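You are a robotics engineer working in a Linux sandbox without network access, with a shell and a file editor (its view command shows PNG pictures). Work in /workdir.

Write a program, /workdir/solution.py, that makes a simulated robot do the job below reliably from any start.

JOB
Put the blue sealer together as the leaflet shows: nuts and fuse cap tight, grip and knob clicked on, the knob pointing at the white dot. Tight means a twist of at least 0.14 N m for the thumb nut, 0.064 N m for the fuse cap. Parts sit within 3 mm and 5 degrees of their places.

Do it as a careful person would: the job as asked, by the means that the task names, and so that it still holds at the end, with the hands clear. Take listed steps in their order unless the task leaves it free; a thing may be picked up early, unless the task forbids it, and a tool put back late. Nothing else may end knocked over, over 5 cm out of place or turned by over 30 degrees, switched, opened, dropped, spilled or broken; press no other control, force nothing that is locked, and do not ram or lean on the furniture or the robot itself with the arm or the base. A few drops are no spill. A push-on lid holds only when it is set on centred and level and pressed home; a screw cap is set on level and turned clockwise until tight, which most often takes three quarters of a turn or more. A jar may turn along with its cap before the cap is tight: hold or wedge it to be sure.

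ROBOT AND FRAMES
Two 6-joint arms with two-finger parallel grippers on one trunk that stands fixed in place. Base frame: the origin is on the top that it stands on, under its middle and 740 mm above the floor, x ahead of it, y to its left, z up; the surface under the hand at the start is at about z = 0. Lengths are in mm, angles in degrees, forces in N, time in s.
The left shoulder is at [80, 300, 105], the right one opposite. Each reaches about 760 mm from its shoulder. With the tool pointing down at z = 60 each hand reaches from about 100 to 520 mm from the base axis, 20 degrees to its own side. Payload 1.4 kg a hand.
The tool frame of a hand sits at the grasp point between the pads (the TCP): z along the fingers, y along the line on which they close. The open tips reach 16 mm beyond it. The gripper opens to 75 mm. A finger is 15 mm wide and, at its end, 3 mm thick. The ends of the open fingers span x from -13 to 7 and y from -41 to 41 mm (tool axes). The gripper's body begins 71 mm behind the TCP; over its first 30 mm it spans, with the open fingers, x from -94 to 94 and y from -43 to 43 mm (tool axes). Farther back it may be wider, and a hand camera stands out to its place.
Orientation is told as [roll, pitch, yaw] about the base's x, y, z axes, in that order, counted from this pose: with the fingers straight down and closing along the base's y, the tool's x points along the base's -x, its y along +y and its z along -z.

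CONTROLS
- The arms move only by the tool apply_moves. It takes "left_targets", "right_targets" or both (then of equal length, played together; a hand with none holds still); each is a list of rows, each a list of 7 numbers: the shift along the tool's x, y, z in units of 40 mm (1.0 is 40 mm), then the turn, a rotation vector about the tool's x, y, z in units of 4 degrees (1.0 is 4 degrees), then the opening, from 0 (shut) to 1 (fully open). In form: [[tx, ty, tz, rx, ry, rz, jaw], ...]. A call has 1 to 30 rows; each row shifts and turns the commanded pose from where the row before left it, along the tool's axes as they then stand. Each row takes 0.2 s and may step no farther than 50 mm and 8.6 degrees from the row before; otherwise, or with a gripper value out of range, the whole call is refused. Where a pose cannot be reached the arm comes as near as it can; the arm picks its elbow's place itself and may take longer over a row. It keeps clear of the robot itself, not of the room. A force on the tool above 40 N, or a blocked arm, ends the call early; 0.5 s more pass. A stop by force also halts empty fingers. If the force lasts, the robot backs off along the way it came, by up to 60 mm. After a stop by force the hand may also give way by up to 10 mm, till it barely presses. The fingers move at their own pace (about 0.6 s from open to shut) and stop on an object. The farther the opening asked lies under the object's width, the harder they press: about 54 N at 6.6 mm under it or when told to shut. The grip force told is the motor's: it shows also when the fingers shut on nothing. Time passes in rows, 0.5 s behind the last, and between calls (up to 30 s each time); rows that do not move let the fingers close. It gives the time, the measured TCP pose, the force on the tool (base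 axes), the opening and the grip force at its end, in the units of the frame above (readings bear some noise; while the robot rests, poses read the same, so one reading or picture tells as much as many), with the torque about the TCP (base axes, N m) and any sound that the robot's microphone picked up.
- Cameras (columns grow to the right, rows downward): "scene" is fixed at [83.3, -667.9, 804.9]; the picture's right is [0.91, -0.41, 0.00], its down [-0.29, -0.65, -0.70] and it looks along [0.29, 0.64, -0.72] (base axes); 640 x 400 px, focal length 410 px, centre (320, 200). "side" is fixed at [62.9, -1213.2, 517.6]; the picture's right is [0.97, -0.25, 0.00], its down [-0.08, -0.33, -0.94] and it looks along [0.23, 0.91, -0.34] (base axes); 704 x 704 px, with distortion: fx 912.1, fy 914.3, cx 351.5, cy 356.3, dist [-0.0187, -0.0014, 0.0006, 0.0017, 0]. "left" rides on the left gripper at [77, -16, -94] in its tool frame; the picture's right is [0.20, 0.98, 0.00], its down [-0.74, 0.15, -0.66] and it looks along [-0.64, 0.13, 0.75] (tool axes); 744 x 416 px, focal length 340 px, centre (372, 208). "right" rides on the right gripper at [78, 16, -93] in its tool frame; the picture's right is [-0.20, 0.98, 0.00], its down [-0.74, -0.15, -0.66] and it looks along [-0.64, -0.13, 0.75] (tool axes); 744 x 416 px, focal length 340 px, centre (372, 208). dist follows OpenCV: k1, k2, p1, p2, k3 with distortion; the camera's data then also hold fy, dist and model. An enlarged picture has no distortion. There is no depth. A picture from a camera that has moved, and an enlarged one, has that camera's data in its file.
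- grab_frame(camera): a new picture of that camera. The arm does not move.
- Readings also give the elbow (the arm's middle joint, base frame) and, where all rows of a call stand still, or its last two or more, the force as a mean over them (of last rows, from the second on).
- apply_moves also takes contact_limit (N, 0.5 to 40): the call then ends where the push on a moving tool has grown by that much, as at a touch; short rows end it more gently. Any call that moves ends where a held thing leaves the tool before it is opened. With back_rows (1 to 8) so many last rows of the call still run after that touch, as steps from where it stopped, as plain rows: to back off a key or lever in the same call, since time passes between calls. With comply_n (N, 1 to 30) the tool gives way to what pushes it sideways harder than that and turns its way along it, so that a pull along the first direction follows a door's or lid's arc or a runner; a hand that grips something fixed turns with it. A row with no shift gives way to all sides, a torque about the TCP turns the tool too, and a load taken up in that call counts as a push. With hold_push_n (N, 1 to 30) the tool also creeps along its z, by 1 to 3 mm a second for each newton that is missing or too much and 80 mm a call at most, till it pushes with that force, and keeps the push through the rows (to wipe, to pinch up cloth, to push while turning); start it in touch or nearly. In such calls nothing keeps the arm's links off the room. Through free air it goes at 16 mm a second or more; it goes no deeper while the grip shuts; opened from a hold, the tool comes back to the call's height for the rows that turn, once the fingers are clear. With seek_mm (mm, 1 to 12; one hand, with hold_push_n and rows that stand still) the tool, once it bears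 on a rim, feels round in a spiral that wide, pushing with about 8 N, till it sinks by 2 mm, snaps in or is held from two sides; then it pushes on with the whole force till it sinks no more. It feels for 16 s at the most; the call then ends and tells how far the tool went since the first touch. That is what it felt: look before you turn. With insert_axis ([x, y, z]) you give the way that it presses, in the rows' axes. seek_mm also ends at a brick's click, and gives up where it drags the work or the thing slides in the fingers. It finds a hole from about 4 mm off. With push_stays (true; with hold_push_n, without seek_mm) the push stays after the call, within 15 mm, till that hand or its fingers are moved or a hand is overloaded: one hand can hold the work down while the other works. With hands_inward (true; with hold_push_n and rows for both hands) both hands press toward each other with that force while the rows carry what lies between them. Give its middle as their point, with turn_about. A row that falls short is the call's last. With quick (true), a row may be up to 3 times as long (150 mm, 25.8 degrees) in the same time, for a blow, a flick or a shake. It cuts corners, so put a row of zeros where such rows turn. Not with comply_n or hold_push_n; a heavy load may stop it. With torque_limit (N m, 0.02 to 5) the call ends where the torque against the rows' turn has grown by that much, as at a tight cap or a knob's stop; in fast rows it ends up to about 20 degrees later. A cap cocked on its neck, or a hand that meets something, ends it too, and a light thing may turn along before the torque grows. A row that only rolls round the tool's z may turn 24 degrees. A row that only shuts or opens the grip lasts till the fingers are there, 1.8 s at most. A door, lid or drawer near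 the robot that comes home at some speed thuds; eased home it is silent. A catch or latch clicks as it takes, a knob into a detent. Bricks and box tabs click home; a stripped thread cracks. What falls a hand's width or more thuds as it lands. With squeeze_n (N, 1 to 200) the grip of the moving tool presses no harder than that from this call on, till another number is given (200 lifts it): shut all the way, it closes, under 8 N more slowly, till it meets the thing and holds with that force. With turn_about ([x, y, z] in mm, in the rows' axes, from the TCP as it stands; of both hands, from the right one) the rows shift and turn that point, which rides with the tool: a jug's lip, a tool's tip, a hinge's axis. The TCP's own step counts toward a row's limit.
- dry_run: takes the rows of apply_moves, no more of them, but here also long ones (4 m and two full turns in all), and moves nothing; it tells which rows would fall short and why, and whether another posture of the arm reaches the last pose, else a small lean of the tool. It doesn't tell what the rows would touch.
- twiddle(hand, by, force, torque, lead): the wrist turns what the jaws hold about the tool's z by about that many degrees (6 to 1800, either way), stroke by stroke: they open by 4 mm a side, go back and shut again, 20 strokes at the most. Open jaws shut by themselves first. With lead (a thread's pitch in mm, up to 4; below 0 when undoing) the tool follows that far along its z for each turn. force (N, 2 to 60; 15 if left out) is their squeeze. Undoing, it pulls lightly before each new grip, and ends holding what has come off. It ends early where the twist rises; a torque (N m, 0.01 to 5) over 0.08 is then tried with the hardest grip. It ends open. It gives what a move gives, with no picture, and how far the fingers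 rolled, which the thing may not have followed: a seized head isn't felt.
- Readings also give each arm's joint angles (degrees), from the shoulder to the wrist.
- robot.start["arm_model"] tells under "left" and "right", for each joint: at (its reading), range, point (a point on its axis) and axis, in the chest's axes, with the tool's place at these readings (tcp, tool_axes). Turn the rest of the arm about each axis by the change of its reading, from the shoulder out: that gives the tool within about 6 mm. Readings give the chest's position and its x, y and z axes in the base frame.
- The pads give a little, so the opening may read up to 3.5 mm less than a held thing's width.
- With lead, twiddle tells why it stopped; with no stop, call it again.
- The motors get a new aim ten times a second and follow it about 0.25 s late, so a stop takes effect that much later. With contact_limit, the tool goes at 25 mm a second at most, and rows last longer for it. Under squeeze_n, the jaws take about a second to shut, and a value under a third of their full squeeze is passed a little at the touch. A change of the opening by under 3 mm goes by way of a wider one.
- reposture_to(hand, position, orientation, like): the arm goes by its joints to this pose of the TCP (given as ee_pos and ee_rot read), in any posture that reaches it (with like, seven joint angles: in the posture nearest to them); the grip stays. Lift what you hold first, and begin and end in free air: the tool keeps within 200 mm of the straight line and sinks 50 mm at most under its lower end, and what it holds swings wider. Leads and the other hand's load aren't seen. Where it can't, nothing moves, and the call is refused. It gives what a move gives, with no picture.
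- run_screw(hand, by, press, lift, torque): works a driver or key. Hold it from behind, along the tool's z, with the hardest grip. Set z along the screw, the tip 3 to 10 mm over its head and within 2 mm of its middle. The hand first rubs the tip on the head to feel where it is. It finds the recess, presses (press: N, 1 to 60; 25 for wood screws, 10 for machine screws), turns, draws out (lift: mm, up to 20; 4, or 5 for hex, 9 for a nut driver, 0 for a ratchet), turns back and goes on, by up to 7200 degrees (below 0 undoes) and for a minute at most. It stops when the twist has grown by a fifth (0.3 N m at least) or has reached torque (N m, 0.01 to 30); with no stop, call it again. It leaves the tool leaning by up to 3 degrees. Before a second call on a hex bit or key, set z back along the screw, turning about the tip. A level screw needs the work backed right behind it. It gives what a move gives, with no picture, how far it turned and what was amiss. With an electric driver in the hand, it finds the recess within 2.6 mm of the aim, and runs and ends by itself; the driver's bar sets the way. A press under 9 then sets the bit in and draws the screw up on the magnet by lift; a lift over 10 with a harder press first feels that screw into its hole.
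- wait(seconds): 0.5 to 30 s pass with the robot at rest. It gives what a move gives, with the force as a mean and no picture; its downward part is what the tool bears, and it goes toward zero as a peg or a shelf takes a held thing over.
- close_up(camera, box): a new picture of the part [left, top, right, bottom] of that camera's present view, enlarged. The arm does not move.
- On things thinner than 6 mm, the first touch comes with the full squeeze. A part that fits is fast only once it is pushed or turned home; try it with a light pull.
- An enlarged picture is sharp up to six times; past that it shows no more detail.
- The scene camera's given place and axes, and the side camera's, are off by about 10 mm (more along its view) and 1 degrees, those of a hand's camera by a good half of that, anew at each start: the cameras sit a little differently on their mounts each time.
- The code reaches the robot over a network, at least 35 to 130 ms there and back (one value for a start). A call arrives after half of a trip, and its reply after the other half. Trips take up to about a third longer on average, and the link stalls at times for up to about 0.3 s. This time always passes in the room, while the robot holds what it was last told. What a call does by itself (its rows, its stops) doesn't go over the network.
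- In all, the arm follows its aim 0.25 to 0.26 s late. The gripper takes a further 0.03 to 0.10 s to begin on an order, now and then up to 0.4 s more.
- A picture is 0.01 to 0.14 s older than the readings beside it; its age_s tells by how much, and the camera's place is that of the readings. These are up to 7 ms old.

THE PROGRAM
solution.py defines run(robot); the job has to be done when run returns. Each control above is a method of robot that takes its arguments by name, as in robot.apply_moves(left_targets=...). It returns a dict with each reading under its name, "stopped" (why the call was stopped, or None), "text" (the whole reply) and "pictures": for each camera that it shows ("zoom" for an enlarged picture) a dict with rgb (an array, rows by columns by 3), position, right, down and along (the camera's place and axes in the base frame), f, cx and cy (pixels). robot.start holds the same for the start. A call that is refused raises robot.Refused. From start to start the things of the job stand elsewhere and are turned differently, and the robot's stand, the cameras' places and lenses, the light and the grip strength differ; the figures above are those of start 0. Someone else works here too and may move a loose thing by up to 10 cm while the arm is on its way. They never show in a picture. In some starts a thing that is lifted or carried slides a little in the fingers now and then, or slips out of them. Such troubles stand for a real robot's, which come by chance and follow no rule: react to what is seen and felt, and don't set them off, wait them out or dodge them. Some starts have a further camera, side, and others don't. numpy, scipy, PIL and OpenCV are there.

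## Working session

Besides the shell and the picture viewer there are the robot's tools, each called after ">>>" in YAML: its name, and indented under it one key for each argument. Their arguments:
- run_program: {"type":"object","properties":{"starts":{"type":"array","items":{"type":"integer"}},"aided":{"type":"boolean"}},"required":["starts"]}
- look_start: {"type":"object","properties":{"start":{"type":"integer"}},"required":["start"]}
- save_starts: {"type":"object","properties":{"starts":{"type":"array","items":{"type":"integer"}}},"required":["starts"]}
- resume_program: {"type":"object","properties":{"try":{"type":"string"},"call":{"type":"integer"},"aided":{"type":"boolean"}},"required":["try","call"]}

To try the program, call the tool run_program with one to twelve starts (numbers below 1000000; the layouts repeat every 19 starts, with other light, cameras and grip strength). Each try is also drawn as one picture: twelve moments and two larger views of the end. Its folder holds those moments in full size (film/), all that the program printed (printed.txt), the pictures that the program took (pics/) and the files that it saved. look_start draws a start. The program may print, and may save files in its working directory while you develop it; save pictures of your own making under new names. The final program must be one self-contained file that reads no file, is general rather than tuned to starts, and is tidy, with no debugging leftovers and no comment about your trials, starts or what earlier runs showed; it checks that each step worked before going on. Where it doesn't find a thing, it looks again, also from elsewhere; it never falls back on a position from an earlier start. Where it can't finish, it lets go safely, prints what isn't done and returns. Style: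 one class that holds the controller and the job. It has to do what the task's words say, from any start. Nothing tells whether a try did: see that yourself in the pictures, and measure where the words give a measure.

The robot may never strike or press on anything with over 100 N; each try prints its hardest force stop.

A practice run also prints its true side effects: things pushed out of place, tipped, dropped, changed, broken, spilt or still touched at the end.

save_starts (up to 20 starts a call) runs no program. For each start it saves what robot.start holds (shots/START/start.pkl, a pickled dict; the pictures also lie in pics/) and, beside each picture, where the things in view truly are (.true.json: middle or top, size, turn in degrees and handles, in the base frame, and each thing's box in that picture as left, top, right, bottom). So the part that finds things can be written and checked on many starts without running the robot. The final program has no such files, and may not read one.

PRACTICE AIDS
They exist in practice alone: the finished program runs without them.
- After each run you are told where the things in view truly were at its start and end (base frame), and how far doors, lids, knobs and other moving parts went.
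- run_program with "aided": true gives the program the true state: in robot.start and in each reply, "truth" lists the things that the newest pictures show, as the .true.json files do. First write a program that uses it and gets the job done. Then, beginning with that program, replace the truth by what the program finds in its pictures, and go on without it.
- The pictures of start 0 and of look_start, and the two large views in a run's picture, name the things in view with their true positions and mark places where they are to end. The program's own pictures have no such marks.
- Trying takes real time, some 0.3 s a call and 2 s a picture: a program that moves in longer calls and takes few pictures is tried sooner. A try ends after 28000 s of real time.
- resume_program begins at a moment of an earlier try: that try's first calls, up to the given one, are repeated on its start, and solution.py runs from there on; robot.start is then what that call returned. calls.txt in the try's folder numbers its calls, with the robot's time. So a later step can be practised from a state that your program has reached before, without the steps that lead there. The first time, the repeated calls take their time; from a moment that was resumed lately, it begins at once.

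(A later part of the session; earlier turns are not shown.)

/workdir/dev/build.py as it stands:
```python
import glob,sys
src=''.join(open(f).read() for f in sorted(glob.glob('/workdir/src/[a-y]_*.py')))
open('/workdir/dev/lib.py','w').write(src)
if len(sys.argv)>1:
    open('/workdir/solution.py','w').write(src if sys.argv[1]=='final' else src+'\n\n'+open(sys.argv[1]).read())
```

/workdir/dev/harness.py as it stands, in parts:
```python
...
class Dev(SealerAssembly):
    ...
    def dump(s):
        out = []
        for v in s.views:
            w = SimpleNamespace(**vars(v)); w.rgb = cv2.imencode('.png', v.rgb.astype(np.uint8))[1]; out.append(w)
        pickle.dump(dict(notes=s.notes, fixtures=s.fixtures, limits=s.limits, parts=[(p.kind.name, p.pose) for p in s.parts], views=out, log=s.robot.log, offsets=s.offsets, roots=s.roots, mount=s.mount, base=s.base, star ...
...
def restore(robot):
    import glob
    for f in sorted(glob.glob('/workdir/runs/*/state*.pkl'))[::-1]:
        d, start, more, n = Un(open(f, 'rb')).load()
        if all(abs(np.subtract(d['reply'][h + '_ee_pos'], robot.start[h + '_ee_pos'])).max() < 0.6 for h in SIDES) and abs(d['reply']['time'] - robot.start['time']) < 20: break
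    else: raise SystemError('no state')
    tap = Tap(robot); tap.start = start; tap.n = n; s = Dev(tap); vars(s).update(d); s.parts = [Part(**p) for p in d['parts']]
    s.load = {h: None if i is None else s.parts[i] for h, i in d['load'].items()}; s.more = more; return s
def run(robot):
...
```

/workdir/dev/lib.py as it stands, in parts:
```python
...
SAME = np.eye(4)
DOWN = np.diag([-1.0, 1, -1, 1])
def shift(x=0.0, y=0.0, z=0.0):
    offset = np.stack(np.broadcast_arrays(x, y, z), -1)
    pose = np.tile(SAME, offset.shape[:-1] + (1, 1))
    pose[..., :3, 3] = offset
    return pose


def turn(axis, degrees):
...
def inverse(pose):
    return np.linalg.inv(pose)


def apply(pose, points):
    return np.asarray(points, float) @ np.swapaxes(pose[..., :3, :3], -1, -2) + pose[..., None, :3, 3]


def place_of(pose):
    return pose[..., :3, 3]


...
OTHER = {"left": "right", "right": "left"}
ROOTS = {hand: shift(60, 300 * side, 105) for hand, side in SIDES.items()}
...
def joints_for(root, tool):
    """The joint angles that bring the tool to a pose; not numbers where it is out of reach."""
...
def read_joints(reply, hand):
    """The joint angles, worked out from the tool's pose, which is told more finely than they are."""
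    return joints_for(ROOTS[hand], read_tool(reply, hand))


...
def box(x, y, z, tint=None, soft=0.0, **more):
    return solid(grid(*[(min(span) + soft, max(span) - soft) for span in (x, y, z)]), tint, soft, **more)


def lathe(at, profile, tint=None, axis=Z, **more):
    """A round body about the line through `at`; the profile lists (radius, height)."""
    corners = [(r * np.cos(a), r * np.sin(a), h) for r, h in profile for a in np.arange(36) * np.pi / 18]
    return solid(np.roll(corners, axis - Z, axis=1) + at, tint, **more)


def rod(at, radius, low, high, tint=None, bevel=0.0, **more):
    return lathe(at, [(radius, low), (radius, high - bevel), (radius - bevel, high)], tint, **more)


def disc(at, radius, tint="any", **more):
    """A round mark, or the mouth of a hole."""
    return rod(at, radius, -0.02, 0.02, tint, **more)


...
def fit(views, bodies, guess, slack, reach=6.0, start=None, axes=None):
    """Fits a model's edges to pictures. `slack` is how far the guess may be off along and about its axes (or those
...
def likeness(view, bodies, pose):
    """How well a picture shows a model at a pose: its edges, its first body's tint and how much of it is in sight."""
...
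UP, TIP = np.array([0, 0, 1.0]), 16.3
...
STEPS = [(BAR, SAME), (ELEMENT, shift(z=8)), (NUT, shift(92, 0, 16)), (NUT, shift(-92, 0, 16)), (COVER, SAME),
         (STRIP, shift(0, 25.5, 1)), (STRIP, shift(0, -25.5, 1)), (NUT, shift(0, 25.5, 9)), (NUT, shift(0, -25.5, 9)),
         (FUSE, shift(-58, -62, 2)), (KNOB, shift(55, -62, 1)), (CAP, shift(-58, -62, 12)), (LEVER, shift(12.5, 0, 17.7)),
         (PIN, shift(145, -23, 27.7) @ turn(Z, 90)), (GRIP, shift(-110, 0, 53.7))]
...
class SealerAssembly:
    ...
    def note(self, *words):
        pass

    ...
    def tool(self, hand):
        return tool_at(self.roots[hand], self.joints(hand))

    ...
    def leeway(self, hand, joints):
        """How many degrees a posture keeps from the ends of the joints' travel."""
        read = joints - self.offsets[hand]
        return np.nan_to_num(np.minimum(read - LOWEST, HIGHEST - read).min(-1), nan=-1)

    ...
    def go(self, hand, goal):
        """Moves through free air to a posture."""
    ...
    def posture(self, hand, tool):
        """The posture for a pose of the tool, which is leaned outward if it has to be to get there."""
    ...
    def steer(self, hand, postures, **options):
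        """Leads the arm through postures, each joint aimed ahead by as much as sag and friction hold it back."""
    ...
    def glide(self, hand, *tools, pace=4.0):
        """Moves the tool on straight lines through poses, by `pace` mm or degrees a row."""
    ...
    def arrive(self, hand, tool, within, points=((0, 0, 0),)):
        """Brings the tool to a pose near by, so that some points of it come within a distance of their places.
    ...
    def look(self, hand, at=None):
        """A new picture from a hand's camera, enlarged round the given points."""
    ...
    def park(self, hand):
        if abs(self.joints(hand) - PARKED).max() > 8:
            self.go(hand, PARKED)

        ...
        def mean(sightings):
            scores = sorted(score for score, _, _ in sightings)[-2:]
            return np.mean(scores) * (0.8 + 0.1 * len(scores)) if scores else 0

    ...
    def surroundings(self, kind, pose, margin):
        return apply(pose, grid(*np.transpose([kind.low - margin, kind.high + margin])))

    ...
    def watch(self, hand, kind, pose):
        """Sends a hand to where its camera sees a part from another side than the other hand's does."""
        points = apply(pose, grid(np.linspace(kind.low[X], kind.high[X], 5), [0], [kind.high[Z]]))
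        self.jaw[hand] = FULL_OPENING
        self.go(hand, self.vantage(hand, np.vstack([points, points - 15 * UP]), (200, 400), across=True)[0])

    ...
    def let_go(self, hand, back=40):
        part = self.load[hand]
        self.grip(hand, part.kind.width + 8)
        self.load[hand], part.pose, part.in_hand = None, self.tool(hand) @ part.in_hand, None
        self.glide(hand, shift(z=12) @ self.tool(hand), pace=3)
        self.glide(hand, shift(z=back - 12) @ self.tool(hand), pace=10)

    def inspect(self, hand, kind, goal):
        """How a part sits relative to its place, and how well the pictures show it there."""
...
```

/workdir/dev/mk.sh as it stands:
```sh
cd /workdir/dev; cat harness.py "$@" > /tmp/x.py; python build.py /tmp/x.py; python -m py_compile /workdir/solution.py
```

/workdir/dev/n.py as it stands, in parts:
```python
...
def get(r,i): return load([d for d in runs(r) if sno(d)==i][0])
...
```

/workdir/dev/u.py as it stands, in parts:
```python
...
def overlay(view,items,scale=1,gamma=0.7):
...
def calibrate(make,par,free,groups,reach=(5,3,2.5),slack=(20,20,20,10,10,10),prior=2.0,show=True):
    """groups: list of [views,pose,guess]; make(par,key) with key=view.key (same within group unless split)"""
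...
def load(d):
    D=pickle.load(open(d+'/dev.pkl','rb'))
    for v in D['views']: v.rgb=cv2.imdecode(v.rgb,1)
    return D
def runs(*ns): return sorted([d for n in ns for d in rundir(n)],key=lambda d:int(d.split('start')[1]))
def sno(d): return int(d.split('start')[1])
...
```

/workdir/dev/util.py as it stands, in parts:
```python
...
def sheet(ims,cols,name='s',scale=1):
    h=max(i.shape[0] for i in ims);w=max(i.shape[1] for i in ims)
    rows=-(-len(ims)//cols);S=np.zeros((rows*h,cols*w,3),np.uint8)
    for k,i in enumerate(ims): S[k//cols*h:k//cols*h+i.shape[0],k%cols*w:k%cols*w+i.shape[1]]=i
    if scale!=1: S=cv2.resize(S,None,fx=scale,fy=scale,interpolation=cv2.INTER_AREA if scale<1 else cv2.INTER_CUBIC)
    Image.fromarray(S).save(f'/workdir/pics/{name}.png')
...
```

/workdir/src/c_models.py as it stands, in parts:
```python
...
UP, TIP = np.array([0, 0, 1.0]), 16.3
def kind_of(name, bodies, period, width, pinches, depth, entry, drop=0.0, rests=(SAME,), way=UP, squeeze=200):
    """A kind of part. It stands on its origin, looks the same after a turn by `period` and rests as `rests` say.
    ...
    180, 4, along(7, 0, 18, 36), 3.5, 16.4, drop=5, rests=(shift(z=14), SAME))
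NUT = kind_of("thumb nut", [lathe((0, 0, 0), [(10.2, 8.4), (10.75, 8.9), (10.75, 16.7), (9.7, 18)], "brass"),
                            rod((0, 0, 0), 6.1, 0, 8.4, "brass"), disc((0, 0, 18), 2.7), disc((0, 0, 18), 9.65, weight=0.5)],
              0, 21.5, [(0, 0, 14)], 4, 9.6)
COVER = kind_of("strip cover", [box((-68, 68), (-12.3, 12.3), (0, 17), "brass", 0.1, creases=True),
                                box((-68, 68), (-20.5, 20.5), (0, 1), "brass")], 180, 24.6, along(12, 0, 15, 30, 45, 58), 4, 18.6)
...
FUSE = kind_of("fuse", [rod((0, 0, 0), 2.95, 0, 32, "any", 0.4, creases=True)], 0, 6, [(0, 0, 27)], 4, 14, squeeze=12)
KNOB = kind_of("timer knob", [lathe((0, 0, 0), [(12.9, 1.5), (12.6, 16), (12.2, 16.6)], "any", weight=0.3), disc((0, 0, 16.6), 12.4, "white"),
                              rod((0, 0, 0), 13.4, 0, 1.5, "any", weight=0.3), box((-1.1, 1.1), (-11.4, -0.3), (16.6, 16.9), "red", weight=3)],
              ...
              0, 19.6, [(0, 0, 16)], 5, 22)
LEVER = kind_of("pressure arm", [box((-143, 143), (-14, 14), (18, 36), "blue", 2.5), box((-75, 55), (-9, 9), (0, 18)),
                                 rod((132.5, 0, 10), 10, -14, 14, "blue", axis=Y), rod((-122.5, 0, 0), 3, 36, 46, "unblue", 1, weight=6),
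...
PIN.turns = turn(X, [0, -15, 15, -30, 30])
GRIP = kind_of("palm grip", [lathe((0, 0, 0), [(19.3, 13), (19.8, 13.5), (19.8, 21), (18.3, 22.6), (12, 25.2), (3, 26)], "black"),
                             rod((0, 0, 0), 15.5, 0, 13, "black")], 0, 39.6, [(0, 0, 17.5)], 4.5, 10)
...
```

```bash
cd /workdir/dev; export OMP_NUM_THREADS=1; cat > k1.py <<'E'
from u import *
import collections
G=collections.defaultdict(list)
for d in runs(11,12,15):
    D=load(d)
    for v in D['views']:
        if hasattr(v,'part') and hasattr(v,'pose'):
            k=STEPS[v.part][0] if 'runs/015' not in d else None
            if k is None: continue
            pose,sc=fit([v],k.bodies,v.pose,(6,6,12,.3,.3,4),5,axes=SAME)
            lk=likeness(v,k.bodies,pose)
            if lk>.5: G[k.name].append((v,pose,sno(d),lk))
for n,l in G.items():
    z=np.array([p[2,3] for _,p,*_ in l]);dist=np.mean([v.camera[2,3] for v,*_ in l])
    print(n,len(l),'z med',np.median(z).round(1),'sd',z.std().round(1),'camera h',round(dist),z.round(0))
pickle.dump(dict(G),open('/tmp/exam.pkl','wb'))
E
python k1.py
```

```text
insulating bar 6 z med 1.2 sd 1.9 camera h 238 [-1.  2.  2.  1.  2. -3.]
heating element 6 z med 15.9 sd 0.9 camera h 236 [14. 15. 16. 16. 17. 16.]
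pressure arm 6 z med -4.3 sd 4.1 camera h 236 [ -5.  -2.  -5.  -1. -13.  -4.]
thumb nut 24 z med 6.5 sd 1.4 camera h 237 [4. 6. 6. 5. 8. 8. 8. 7. 8. 5. 4. 6. 6. 8. 8. 7. 7. 4. 5. 6. 7. 5. 5. 9.]
clamp strip 12 z med 1.3 sd 0.8 camera h 234 [ 1.  1.  1.  2.  1.  0.  1.  2. -0.  1.  3.  2.]
timer knob 6 z med 10.6 sd 0.6 camera h 227 [11. 11. 11. 11. 10. 10.]
fuse cap 6 z med -1.2 sd 1.1 camera h 245 [-1.  1. -2. -0. -2. -1.]
palm grip 5 z med -1.7 sd 2.1 camera h 253 [-6.  0.  0. -2. -2.]
strip cover 4 z med 2.7 sd 1.5 camera h 245 [2. 6. 3. 2.]
fuse 1 z med 11.5 sd 0.0 camera h 231 [11.]
hinge pin 3 z med 11.4 sd 3.8 camera h 233 [ 8. 11. 18.]
```

```bash
cd /workdir/dev; export OMP_NUM_THREADS=1; cat > k2.py <<'E'
from u import *
from n import get
G=pickle.load(open('/tmp/exam.pkl','rb'))
def groups(name,z=1.0):
    out=[]
    for v,p,i,lk in G[name]:
        c=place_of(v.camera);ray=place_of(p)+8*UP-c;g=shift(*(ray*(z-p[2,3])/ray[2]))@p
        out.append([[v],g.copy(),g.copy()])
    return out
def nut(p,k): return [lathe((0,0,0),[(p['r']-p['b0'],p['h0']),(p['r'],p['h0']+p['b0']),(p['r'],18-p['b']),(p['rt'],18)],'brass'),rod((0,0,0),p['rc'],0,p['h0'],'brass'),disc((0,0,18),p['hole']),disc((0,0,18),p['rt2'],weight=.5)]
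g=groups('thumb nut');P=dict(r=11,b0=.5,h0=8.4,b=1.3,rt=9.9,rc=6.2,hole=2.75,rt2=9.9)
D=get(15,0);V={v.n:v for v in D['views']}
calibrate(nut,P,list(P),g,slack=(5,5,1.5,.4,.4,4),reach=(6,4,3,3))
ims=[overlay(x[0][0],[(nut(P,0),x[1])])[60:360,220:520] for x in g[:8]]
def knob(p,k): return [lathe((0,0,0),[(p['r0'],p['hs']),(p['r1'],p['h']-.6),(p['r1']-.4,p['h'])],'any',weight=.3),disc((0,0,p['h']),p['rt'],'white'),rod((0,0,0),p['rs'],0,p['hs'],'any',weight=.3),box((-1.15,1.15),(-p['a'],-p['b']),(p['h'],p['h']+.3),'red',weight=3)]
g=groups('timer knob');P=dict(r0=13.3,r1=13.1,h=16.6,hs=1.5,rt=12.9,rs=13.6,a=11.9,b=.3)
calibrate(knob,P,[k for k in P if k!='h'],g,slack=(5,5,1.5,.4,.4,4),reach=(6,4,3,3))
ims+=[overlay(x[0][0],[(knob(P,0),x[1])])[60:360,220:520] for x in g[:4]]
def cap(p,k): return [lathe((0,0,0),[(p['r0'],0),(p['r'],22-p['b']),(p['rt'],22)],'black'),disc((0,0,22),p['rt2'],weight=.5)]
g=groups('fuse cap');P=dict(r0=9.8,r=9.8,b=1.3,rt=8.9,rt2=9)
calibrate(cap,P,list(P),g,slack=(5,5,1.5,.4,.4,4),reach=(6,4,3,3))
ims+=[overlay(x[0][0],[(cap(P,0),x[1])])[60:360,220:520] for x in g[:4]]
def grip(p,k): return [lathe((0,0,0),[(p['r']-.5,p['h0']),(p['r'],p['h0']+.5),(p['r'],p['h1']),(p['r2'],22.6),(12,25.2),(3,26)],'black'),rod((0,0,0),p['rc'],0,p['h0'],'black')]
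g=groups('palm grip');P=dict(r=19.8,h0=13,h1=21,r2=18.3,rc=15.5)
calibrate(grip,P,list(P),g,slack=(5,5,1.5,.4,.4,4),reach=(6,4,3,3))
ims+=[overlay(x[0][0],[(grip(P,0),x[1])])[60:360,220:520] for x in g[:4]]
sheet(ims,5,'s',1)
E
python k2.py
```

```text
r=11.02(0.02) b0=0.62(0.72) h0=8.28(0.72) b=1.60(0.07) rt=10.00(0.05) rc=6.12(0.11) hole=2.81(0.02) rt2=10.01(0.02)
scores [0.9 0.9 0.9 0.9 1.  1.  1.  0.9 1.  1.  0.9 1.  0.9 0.9 1.  0.9 0.9 1.  1.  1.  1.  0.9 1.  0.9]
r0=13.12(0.09) r1=13.11(0.07) hs=-0.12(0.29) rt=12.99(0.04) rs=13.97(0.07) a=11.98(0.07) b=0.16(0.06)
scores [0.8 0.8 0.8 0.9 0.8 0.8]
r0=9.97(0.06) r=10.03(0.02) b=4.10(0.37) rt=9.26(0.03) rt2=8.99(0.03)
scores [0.8 0.8 0.7 0.8 0.7 0.8]
r=19.84(0.08) h0=16.92(0.68) h1=19.65(0.58) r2=18.55(0.19) rc=15.50(2.00)
scores [1.  1.  1.  0.9 1. ]
```

View /workdir/pics/s.png

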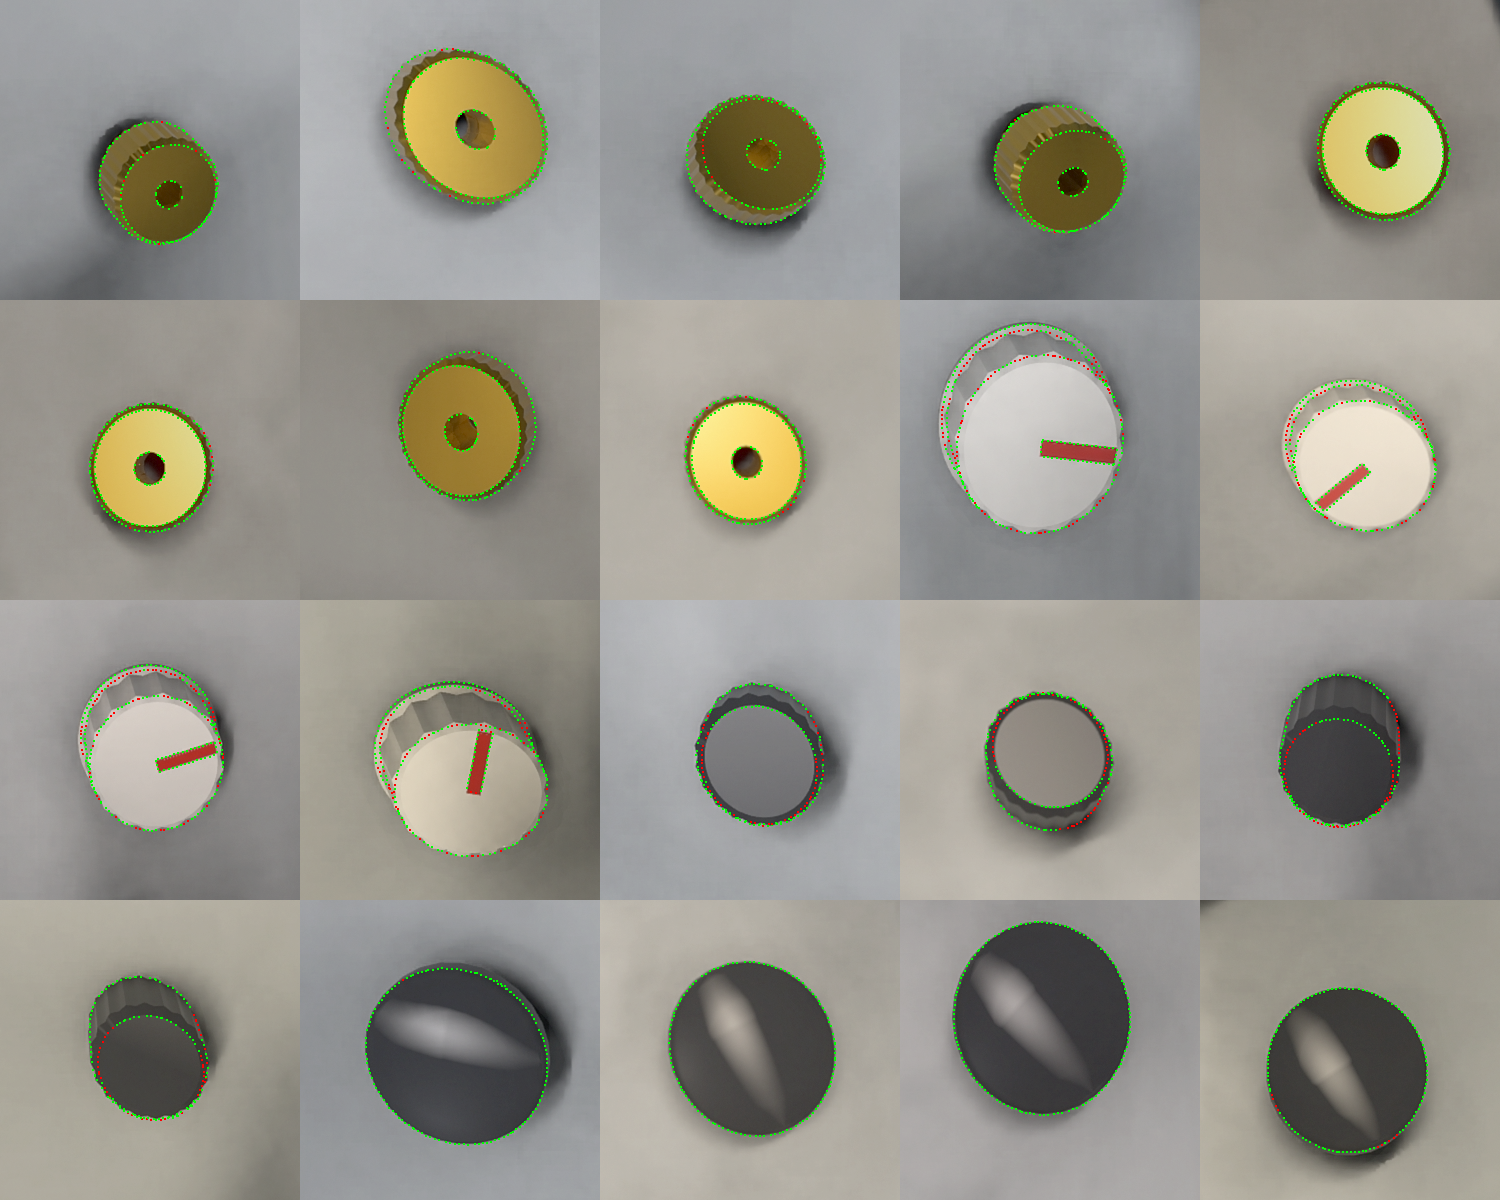

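```bash
cd /workdir; python - <<'E'
import re
p='src/c_models.py';s=open(p).read()
a=s.index('NUT = kind_of');b=s.index('COVER = kind_of')
s=s[:a]+'''NUT = kind_of("thumb nut", [lathe((0, 0, 0), [(10.4, 8.3), (11, 8.9), (11, 16.4), (10, 18)], "brass"),
                            rod((0, 0, 0), 6.1, 0, 8.3, "brass"), disc((0, 0, 18), 2.8), disc((0, 0, 18), 10, weight=0.5)],
              0, 21.4, [(0, 0, 13)], 4, 9.6)
'''+s[b:]
a=s.index('KNOB = kind_of');b=s.index('LEVER = kind_of')
s=s[:a]+'''KNOB = kind_of("timer knob", [lathe((0, 0, 0), [(13.2, 1), (13.1, 16), (12.7, 16.6)], "any", weight=0.3), disc((0, 0, 16.6), 13, "white"),
                              rod((0, 0, 0), 14.2, 0, 1, "any", weight=0.3), box((-1.15, 1.15), (-12, -0.1), (16.6, 16.9), "red", weight=3)],
               360, 26, [(0, 0, 11)], 4.5, 10.5)
CAP = kind_of("fuse cap", [lathe((0, 0, 0), [(10, 0), (10, 18), (9.25, 22)], "black"), disc((0, 0, 22), 9, weight=0.5)],
              0, 19.6, [(0, 0, 16)], 5, 22)
'''+s[b:]
s=s.replace("[(19.3, 13), (19.8, 13.5), (19.8, 21), (18.3, 22.6), (12, 25.2), (3, 26)]","[(19.3, 13), (19.85, 15), (19.85, 20), (18.5, 22.6), (12, 25.2), (3, 26)]")
open(p,'w').write(s)
E
cat > dev/x6.py <<'E'
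def state(s,hand,tag,axis):
    r=s.reply;lag=joints_for(ROOTS[hand],s.aim[hand])-read_joints(r,hand)
    tip=apply(inverse(axis)@s.tool(hand),[(0,0,TIP)])[0]
    s.note('st',tag,'tip',tip,'lag',lag,'F',r[hand+'_wrist_force'],'T',r[hand+'_torque'],r[hand+'_grip_width'],r[hand+'_grasp_force'],r.get('heard'))
def experiment(s):
    hand,goal=s.more['hand'],s.more['goal'];part=s.load[hand]
    s.let_go(hand,25);s.parts.remove(part);s.park(OTHER[hand])
    axis=s.base@goal
    yaws=np.arange(540,-540,-7.5)
    def tools(yaws,z): return axis@shift(z=z)@turn(Z,yaws)@DOWN@shift(z=-TIP)
    J=joints_for(s.roots[hand],tools(yaws,14));ok=s.leeway(hand,J)>4
    runs=np.split(np.arange(len(yaws)),np.flatnonzero(np.diff(ok))+1);best=max([r for r in runs if ok[r[0]]],key=len);yaws=yaws[best];print('range',len(yaws)*7.5,J[best][[0,-1]])
    s.jaw[hand]=32
    s.go(hand,s.posture(hand,tools(yaws[len(yaws)//2],36)));s.arrive(hand,tools(yaws[len(yaws)//2],24),1)
    s.glide(hand,tools(yaws[len(yaws)//2],14))
    z=14;at=len(yaws)//2
    for k in range(18):
        s.steer(hand,joints_for(s.roots[hand],tools(yaws[at::-1],z)));state(s,hand,'back',axis)
        s.grip(hand,0,squeeze_n=10 if k<13 else (15,20,30,40,200)[k-13]);state(s,hand,'shut',axis)
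        at=len(yaws)-1 if k<13 else 6
        s.steer(hand,joints_for(s.roots[hand],tools(yaws[:at+1],z)));state(s,hand,f'turned{k}',axis)
        s.grip(hand,32);z=max(10,z-.8*at*7.5/360)
        if k%3==2 or k>11:
            s.look(hand,s.surroundings(NUT,axis,12))
    s.glide(hand,shift(z=30)@s.tool(hand));s.watch(OTHER[hand],NUT,axis);print(s.inspect(hand,NUT,goal))
E
sh dev/mk.sh x4.py x6.py; sed -n 170,176p runs/015_start0/calls.txt | cut -c1-150
```

```text
170 192.4 s close_up
171 193.1 s grab_frame
172 193.3 s close_up
173 194.7 s apply_moves
174 195.7 s apply_moves
175 197.3 s apply_moves
176 198.8 s apply_moves
```

>>> resume_program:
  try: "015_start0"
  call: 173

```text
start 0: the program crashed; ended at 193 s after 0 calls; force stops 0; side effects: ss nut3 is still touched; picture: runs/016_start0/film.png
truly, at the start (base frame, mm): sealer base middle [333.0, 37.0, 45.0], turned -91.0 degrees; insulating bar middle [208.0, 308.0, 7.0], turned -57.0 degrees; heating element middle [378.0, 318.0, 18.0], turned -91.0 degrees; strip cover middle [542.0, 327.0, 8.0], turned -136.0 degrees; clamp strip middle [582.0, -291.0, 4.0], turned -111.0 degrees; clamp strip middle [474.0, -270.0, 4.0], turned 87.0 degrees; fuse middle [314.0, 379.0, 24.0], turned 89.0 degrees; pressure arm middle [117.0, 42.0, 23.0], turned -91.0 degrees; hinge pin middle [204.0, 144.0, 7.0], turned 135.0 degrees; thumb nut middle [259.0, -174.0, 9.0], turned -91.0 degrees; thumb nut middle [176.0, -105.0, 9.0], turned 105.0 degrees; thumb nut middle [450.0, -107.0, 9.0], turned 159.0 degrees; thumb nut middle [422.0, -195.0, 9.0], turned -112.0 degrees; fuse cap middle [232.0, -365.0, 11.0], turned -101.0 degrees; timer knob middle [421.0, -273.0, 9.0], turned -80.0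 degrees; palm grip middle [245.0, -238.0, 13.0], turned 89.0 degrees
truly, at the end (base frame, mm): sealer base middle [333.0, 37.0, 45.0], turned -91.0 degrees; insulating bar middle [358.0, 57.0, 60.0], turned -91.0 degrees; heating element middle [358.0, 58.0, 65.0], turned 89.0 degrees; strip cover middle [542.0, 327.0, 8.0], turned -136.0 degrees; clamp strip middle [582.0, -291.0, 4.0], turned -111.0 degrees; clamp strip middle [474.0, -270.0, 4.0], turned 87.0 degrees; fuse middle [314.0, 379.0, 24.0], turned 89.0 degrees; pressure arm middle [117.0, 42.0, 23.0], turned -91.0 degrees; hinge pin middle [204.0, 144.0, 7.0], turned 135.0 degrees; thumb nut middle [259.0, -174.0, 9.0], turned -91.0 degrees; thumb nut middle [176.0, -105.0, 9.0], turned 105.0 degrees; thumb nut middle [450.0, -107.0, 9.0], turned 159.0 degrees; thumb nut middle [355.0, -35.0, 80.0], turned -84.0 degrees; fuse cap middle [232.0, -365.0, 11.0], turned -101.0 degrees; timer knob middle [421.0, -273.0, 9.0], turned -80.0 degrees; palm grip middle [245.0, -238.0, 13.0], turned 89.0 degrees
Traceback (most recent call last):
  File "solution.py", line 1385, in run
    s = restore(robot) if robot.start['time'] > 1 else Dev(Tap(robot)); t = time.time()
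        ~~~~~~~^^^^^^^
  File "solution.py", line 1381, in restore
    else: raise SystemError('no state')
          ^^^^^^^^^^^^^^^^^^^^^^^^^^^^^
SystemError: no state
```

```bash
cd /workdir; ls runs/015_start0/*.pkl; sed -i "s/\.max() < 0\.6 for h in SIDES/.max() < 6 for h in SIDES/; s/s.more = more; return s/s.more = more; s.reply = robot.start; return s/" dev/harness.py; sh dev/mk.sh x4.py x6.py; cat runs/016_start0/calls.txt | tail -3
```

```text
runs/015_start0/dev.pkl
runs/015_start0/state173.pkl
171 191.6 s grab_frame
172 191.7 s close_up
173 193.1 s apply_moves
```

>>> resume_program:
  try: "015_start0"
  call: 173

```text
start 0: the program ran to its end; ended at 386 s after 68 calls; force stops 0; side effects: none; picture: runs/017_start0/film.png
truly, at the start (base frame, mm): sealer base middle [333.0, 37.0, 45.0], turned -91.0 degrees; insulating bar middle [208.0, 308.0, 7.0], turned -57.0 degrees; heating element middle [378.0, 318.0, 18.0], turned -91.0 degrees; strip cover middle [542.0, 327.0, 8.0], turned -136.0 degrees; clamp strip middle [582.0, -291.0, 4.0], turned -111.0 degrees; clamp strip middle [474.0, -270.0, 4.0], turned 87.0 degrees; fuse middle [314.0, 379.0, 24.0], turned 89.0 degrees; pressure arm middle [117.0, 42.0, 23.0], turned -91.0 degrees; hinge pin middle [204.0, 144.0, 7.0], turned 135.0 degrees; thumb nut middle [259.0, -174.0, 9.0], turned -91.0 degrees; thumb nut middle [176.0, -105.0, 9.0], turned 105.0 degrees; thumb nut middle [450.0, -107.0, 9.0], turned 159.0 degrees; thumb nut middle [422.0, -195.0, 9.0], turned -112.0 degrees; fuse cap middle [232.0, -365.0, 11.0], turned -101.0 degrees; timer knob middle [421.0, -273.0, 9.0], turned -80.0 degrees; palm grip middle [245.0, -238.0, 13.0], turned 89.0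 degrees
truly, at the end (base frame, mm): sealer base middle [333.0, 37.0, 45.0], turned -91.0 degrees; insulating bar middle [358.0, 57.0, 60.0], turned -92.0 degrees; heating element middle [358.0, 57.0, 65.0], turned 89.0 degrees; strip cover middle [542.0, 327.0, 8.0], turned -136.0 degrees; clamp strip middle [582.0, -291.0, 4.0], turned -111.0 degrees; clamp strip middle [474.0, -270.0, 4.0], turned 87.0 degrees; fuse middle [314.0, 379.0, 24.0], turned 89.0 degrees; pressure arm middle [117.0, 42.0, 23.0], turned -91.0 degrees; hinge pin middle [204.0, 144.0, 7.0], turned 135.0 degrees; thumb nut middle [259.0, -174.0, 9.0], turned -91.0 degrees; thumb nut middle [176.0, -105.0, 9.0], turned 105.0 degrees; thumb nut middle [450.0, -107.0, 9.0], turned 159.0 degrees; thumb nut middle [356.0, -35.0, 75.0], turned 54.0 degrees; fuse cap middle [232.0, -365.0, 11.0], turned -101.0 degrees; timer knob middle [421.0, -273.0, 9.0], turned -80.0 degrees; palm grip middle [245.0, -238.0, 13.0], turned 89.0 degrees
range 240.0 [[  47.9   22.9   -6.4  -16.     0.5  115.9]
 [  35.9   24.7   -8.8  -15.3    0.4 -104.7]]
Traceback (most recent call last):
  File "solution.py", line 1386, in run
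    try: experiment(s)
         ~~~~~~~~~~^^^
  File "solution.py", line 1445, in experiment
    s.steer(hand,joints_for(s.roots[hand],tools(yaws[:at+1],z)));state(s,hand,f'turned{k}',axis)
    ~~~~~~~^^^^^^^^^^^^^^^^^^^^^^^^^^^^^^^^^^^^^^^^^^^^^^^^^^^^^
  File "solution.py", line 768, in steer
    raise Setback(f"the {hand} arm was stopped: {stopped}")
<run_path>.Setback: the right arm was stopped: stopped in row 28 (right hand): the held thing left the tool; the commanded pose is now the measured one
sim 386 cpu 3 real 278 {'apply_moves': 273, 'close_up': 4} calls 241
```

```bash
cd /workdir/dev; export OMP_NUM_THREADS=1; python - <<'E'
from n import *
D=get(17,0)
for n in D['notes']:
    if n[2]=='st' and n[3]!='shut': print(n[0],round(n[1]),*n[3:])
sheet([(255*(v.rgb/255)**.7).astype(np.uint8) for v in D['views']],2,'s',1)
E
```

```text
182 212 back tip [ 0.8  0.9 10.4] lag [-0.3 -0.7  0.3 -0.1  0.1  0.6] F [1.7, 1.1, -0.4] T [-0.01, 0.02, -0.01] 31.8 0.0 None
185 222 turned0 tip [-1.4 -1.5 10.1] lag [ 0.1 -1.2  1.  -1.2  0.3 -0.7] F [1.8, -0.7, 1.1] T [0.06, -0.06, 0.06] 20.6 10.3 None
188 230 back tip [ 1.   1.3 11.3] lag [-0.4 -0.9  0.8 -0.5  0.1  0.6] F [1.7, 1.5, 0.6] T [-0.04, 0.02, -0.01] 31.6 0.1 None
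191 240 turned1 tip [-0.8 -1.1 10.2] lag [ 0.2 -1.   0.7 -0.8 -0.1 -0.7] F [-0.3, -0.4, 0.9] T [0.01, -0.08, 0.01] 21.3 13.7 None
194 249 back tip [1.  0.3 9.8] lag [-0.2 -0.8  0.5 -0.2 -0.   0.5] F [0.2, 0.3, -0.6] T [-0.01, -0.01, -0.02] 32.2 0.1 None
197 258 turned2 tip [-0.3 -0.3  9.6] lag [ 0.  -1.5  1.5 -1.4  0.1 -0.8] F [1.4, 0.9, 1.1] T [-0.04, -0.02, 0.05] 20.7 13.6 None
201 267 back tip [ 0.7  0.7 10.1] lag [-0.3 -1.   1.  -0.8  0.1  0.4] F [1.6, 1.5, -0.4] T [0.0, 0.02, 0.02] 31.6 0.1 None
204 277 turned3 tip [-1.1 -2.1  9.3] lag [ 0.2 -1.2  1.2 -1.3  0.2 -0.6] F [2.2, 1.4, 0.0] T [-0.05, 0.05, 0.03] 20.7 9.9 None
207 286 back tip [2.7 0.4 8.4] lag [-0.2 -1.6  1.5 -0.8  0.   0.5] F [-0.9, 0.8, 0.1] T [-0.03, -0.02, -0.04] 31.8 0.0 None
210 295 turned4 tip [-0.3  0.2  7.5] lag [-0.  -1.7  1.5 -1.4  0.  -0.8] F [0.4, -0.1, -0.1] T [0.08, -0.09, 0.07] 21.3 9.0 None
213 304 back tip [0.7 1.5 9.1] lag [-0.4 -1.   0.9 -0.7  0.1  0.9] F [1.1, 1.8, 1.1] T [-0.02, 0.05, 0.01] 32.3 0.0 None
216 313 turned5 tip [-0.7 -1.   8.1] lag [ 0.1 -1.1  1.  -1.1  0.1 -0.4] F [0.7, 0.4, 1.8] T [-0.04, 0.02, 0.07] 20.2 13.3 None
220 322 back tip [2.6 0.4 8.4] lag [-0.2 -1.3  1.3 -0.7  0.   0.4] F [0.3, 1.9, 0.4] T [-0.02, -0.01, -0.06] 32.5 0.0 None
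223 331 turned6 tip [-0.3 -0.2  7.8] lag [ 0.2 -1.3  1.2 -1.1 -0.3 -1.1] F [0.8, 0.6, 0.7] T [0.01, -0.09, 0.03] 21.6 8.9 None
226 340 back tip [3.1 0.3 7.5] lag [-0.3 -1.3  1.2 -0.5  0.2  0.6] F [0.9, 1.5, -0.3] T [-0.02, 0.01, -0.02] 32.3 0.1 None
229 350 turned7 tip [0.1 0.4 7.3] lag [-0.  -1.8  2.  -1.8  0.  -0.7] F [0.2, 1.4, 0.8] T [0.04, -0.07, 0.05] 21.0 8.7 None
232 359 back tip [ 2.5 -0.3  8.3] lag [-0.2 -1.1  1.2 -0.7  0.2  0.4] F [0.4, 1.3, 0.1] T [0.02, 0.01, 0.0] 31.9 0.0 None
235 368 turned8 tip [-1.  -1.2  7.7] lag [ 0.2 -1.9  2.4 -2.3  0.5 -1.4] F [0.5, 0.3, 0.7] T [0.03, -0.03, 0.11] 21.4 10.5 None
239 377 back tip [ 3.3 -0.5  8.9] lag [-0.2 -1.6  2.  -1.3  0.2  0.5] F [-0.1, -0.5, -0.5] T [-0.04, 0.01, -0.02] 32.3 0.1 None
```

View /workdir/pics/s.png

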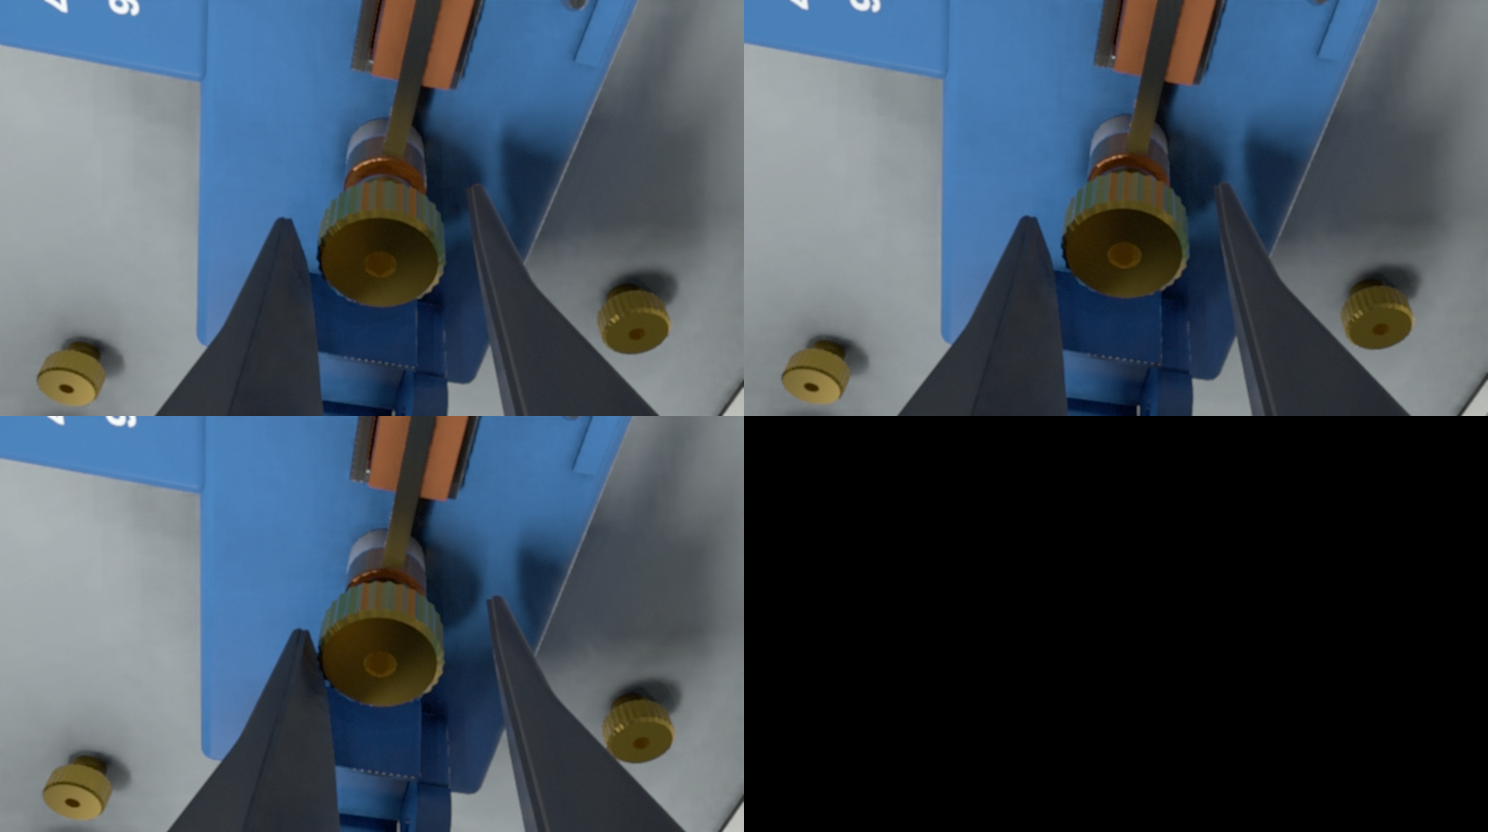

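```bash
cd /workdir/dev; export OMP_NUM_THREADS=1; python - <<'E'
from n import *
D=get(17,0)
for i,(name,k,r) in enumerate(D['log'],174):
    if i>=232 and name=='apply_moves': print(i,len(k.get('right_targets',[])),r.get('time'),r.get('right_ee_pos'),r.get('right_ee_rot'),r.get('right_wrist_force'),r.get('right_torque'),r.get('right_grip_width'),r.get('right_grasp_force'),r.get('heard'),r.get('stopped'))
for n in D['notes']:
    if n[2]=='st' and n[3]=='shut': print(n[0],round(n[1]),*n[3:])
E
```

```text
232 2 358.6 [356.3, -33.1, 93.3] [-1.1, -0.4, 160.5] [0.4, 1.3, 0.1] [0.02, 0.01, 0.0] 31.9 0.0 None None
233 1 360.2 [355.1, -36.2, 92.6] [-0.5, -0.5, 160.5] [0.4, 0.3, -0.4] [0.0, -0.02, 0.0] 21.4 7.2 None None
234 30 366.9 [359.1, -33.3, 92.5] [0.1, -0.1, -56.3] [-0.4, -0.3, 0.8] [0.06, -0.02, 0.07] 20.8 6.5 None None
235 2 367.9 [358.1, -33.5, 92.8] [-0.5, -0.1, -70.8] [0.5, 0.3, 0.7] [0.03, -0.03, 0.11] 21.4 10.5 None None
236 1 369.3 [360.8, -31.7, 93.7] [0.5, 0.2, -71.7] [0.7, 0.4, 0.0] [-0.07, 0.01, 0.04] 32.3 0.0 None None
238 30 376.3 [356.4, -33.1, 92.9] [-1.0, -0.8, 145.5] [-0.7, 0.2, -0.1] [0.0, -0.04, 0.0] 32.3 0.1 None None
239 2 377.3 [357.1, -32.6, 93.9] [-0.9, -0.5, 160.3] [-0.1, -0.5, -0.5] [-0.04, 0.01, -0.02] 32.3 0.1 None None
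240 1 379.6 [356.3, -36.2, 93.6] [-0.5, -0.6, 160.5] [0.0, -0.5, 0.1] [0.05, -0.03, 0.0] 20.9 10.8 None None
241 30 385.8 [372.0, -40.2, 95.4] [1.3, -3.0, -28.0] [-1.4, -2.7, -0.9] [0.0, 0.0, 0.01] 0.0 4.4 None stopped in row 28 (right hand): the held thing left the tool; the commanded pose is now the measured one
183 214 shut tip [-1.8  0.1 10.4] lag [-0.3 -0.8  0.5 -0.9  0.2  0.4] F [1.5, 1.2, 0.6] T [0.01, 0.03, -0.01] 20.7 6.1 None
189 232 shut tip [-1.3 -0.6 10.7] lag [-0.2 -0.9  0.8 -1.1  0.2  0.3] F [-0.3, 0.0, -0.3] T [0.02, 0.0, -0.03] 21.4 13.5 None
195 250 shut tip [-0.9 -1.8  9.9] lag [ 0.  -0.7  0.4 -0.6  0.1  0.2] F [0.0, 0.4, -0.2] T [-0.03, -0.01, 0.0] 20.5 13.9 None
202 268 shut tip [-1.  -1.3  9.3] lag [-0.  -0.9  0.7 -0.9  0.1  0.2] F [-0.5, 0.9, 0.7] T [0.0, -0.01, -0.04] 21.0 9.3 None
208 287 shut tip [-0.9 -1.9  8. ] lag [ 0.1 -1.   0.6 -0.8  0.1  0.1] F [0.0, -0.2, 0.3] T [0.01, -0.06, -0.02] 21.3 9.2 None
214 305 shut tip [-1.5 -0.8  8.6] lag [-0.1 -0.7  0.4 -0.7  0.2  0.2] F [-0.8, 1.1, -0.6] T [0.0, -0.02, 0.03] 20.2 13.1 None
221 324 shut tip [-0.6 -2.   8.2] lag [ 0.  -1.2  1.2 -1.3  0.2  0.3] F [-0.7, -0.8, -0.3] T [-0.05, -0.03, -0.03] 21.7 9.1 None
227 342 shut tip [-0.3 -1.6  7.5] lag [-0.1 -1.2  1.1 -1.2  0.3  0.2] F [0.8, -0.4, -1.1] T [0.02, -0.05, 0.02] 21.3 9.3 None
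233 360 shut tip [-0.7 -1.8  7.6] lag [-0.1 -1.   0.9 -1.1  0.4  0.3] F [0.4, 0.3, -0.4] T [0.0, -0.02, 0.0] 21.4 7.2 None
240 380 shut tip [ 0.1 -2.6  8.6] lag [ 0.1 -1.2  1.5 -1.5  0.3  0.1] F [0.0, -0.5, 0.1] T [0.05, -0.03, 0.0] 20.9 10.8 None
```

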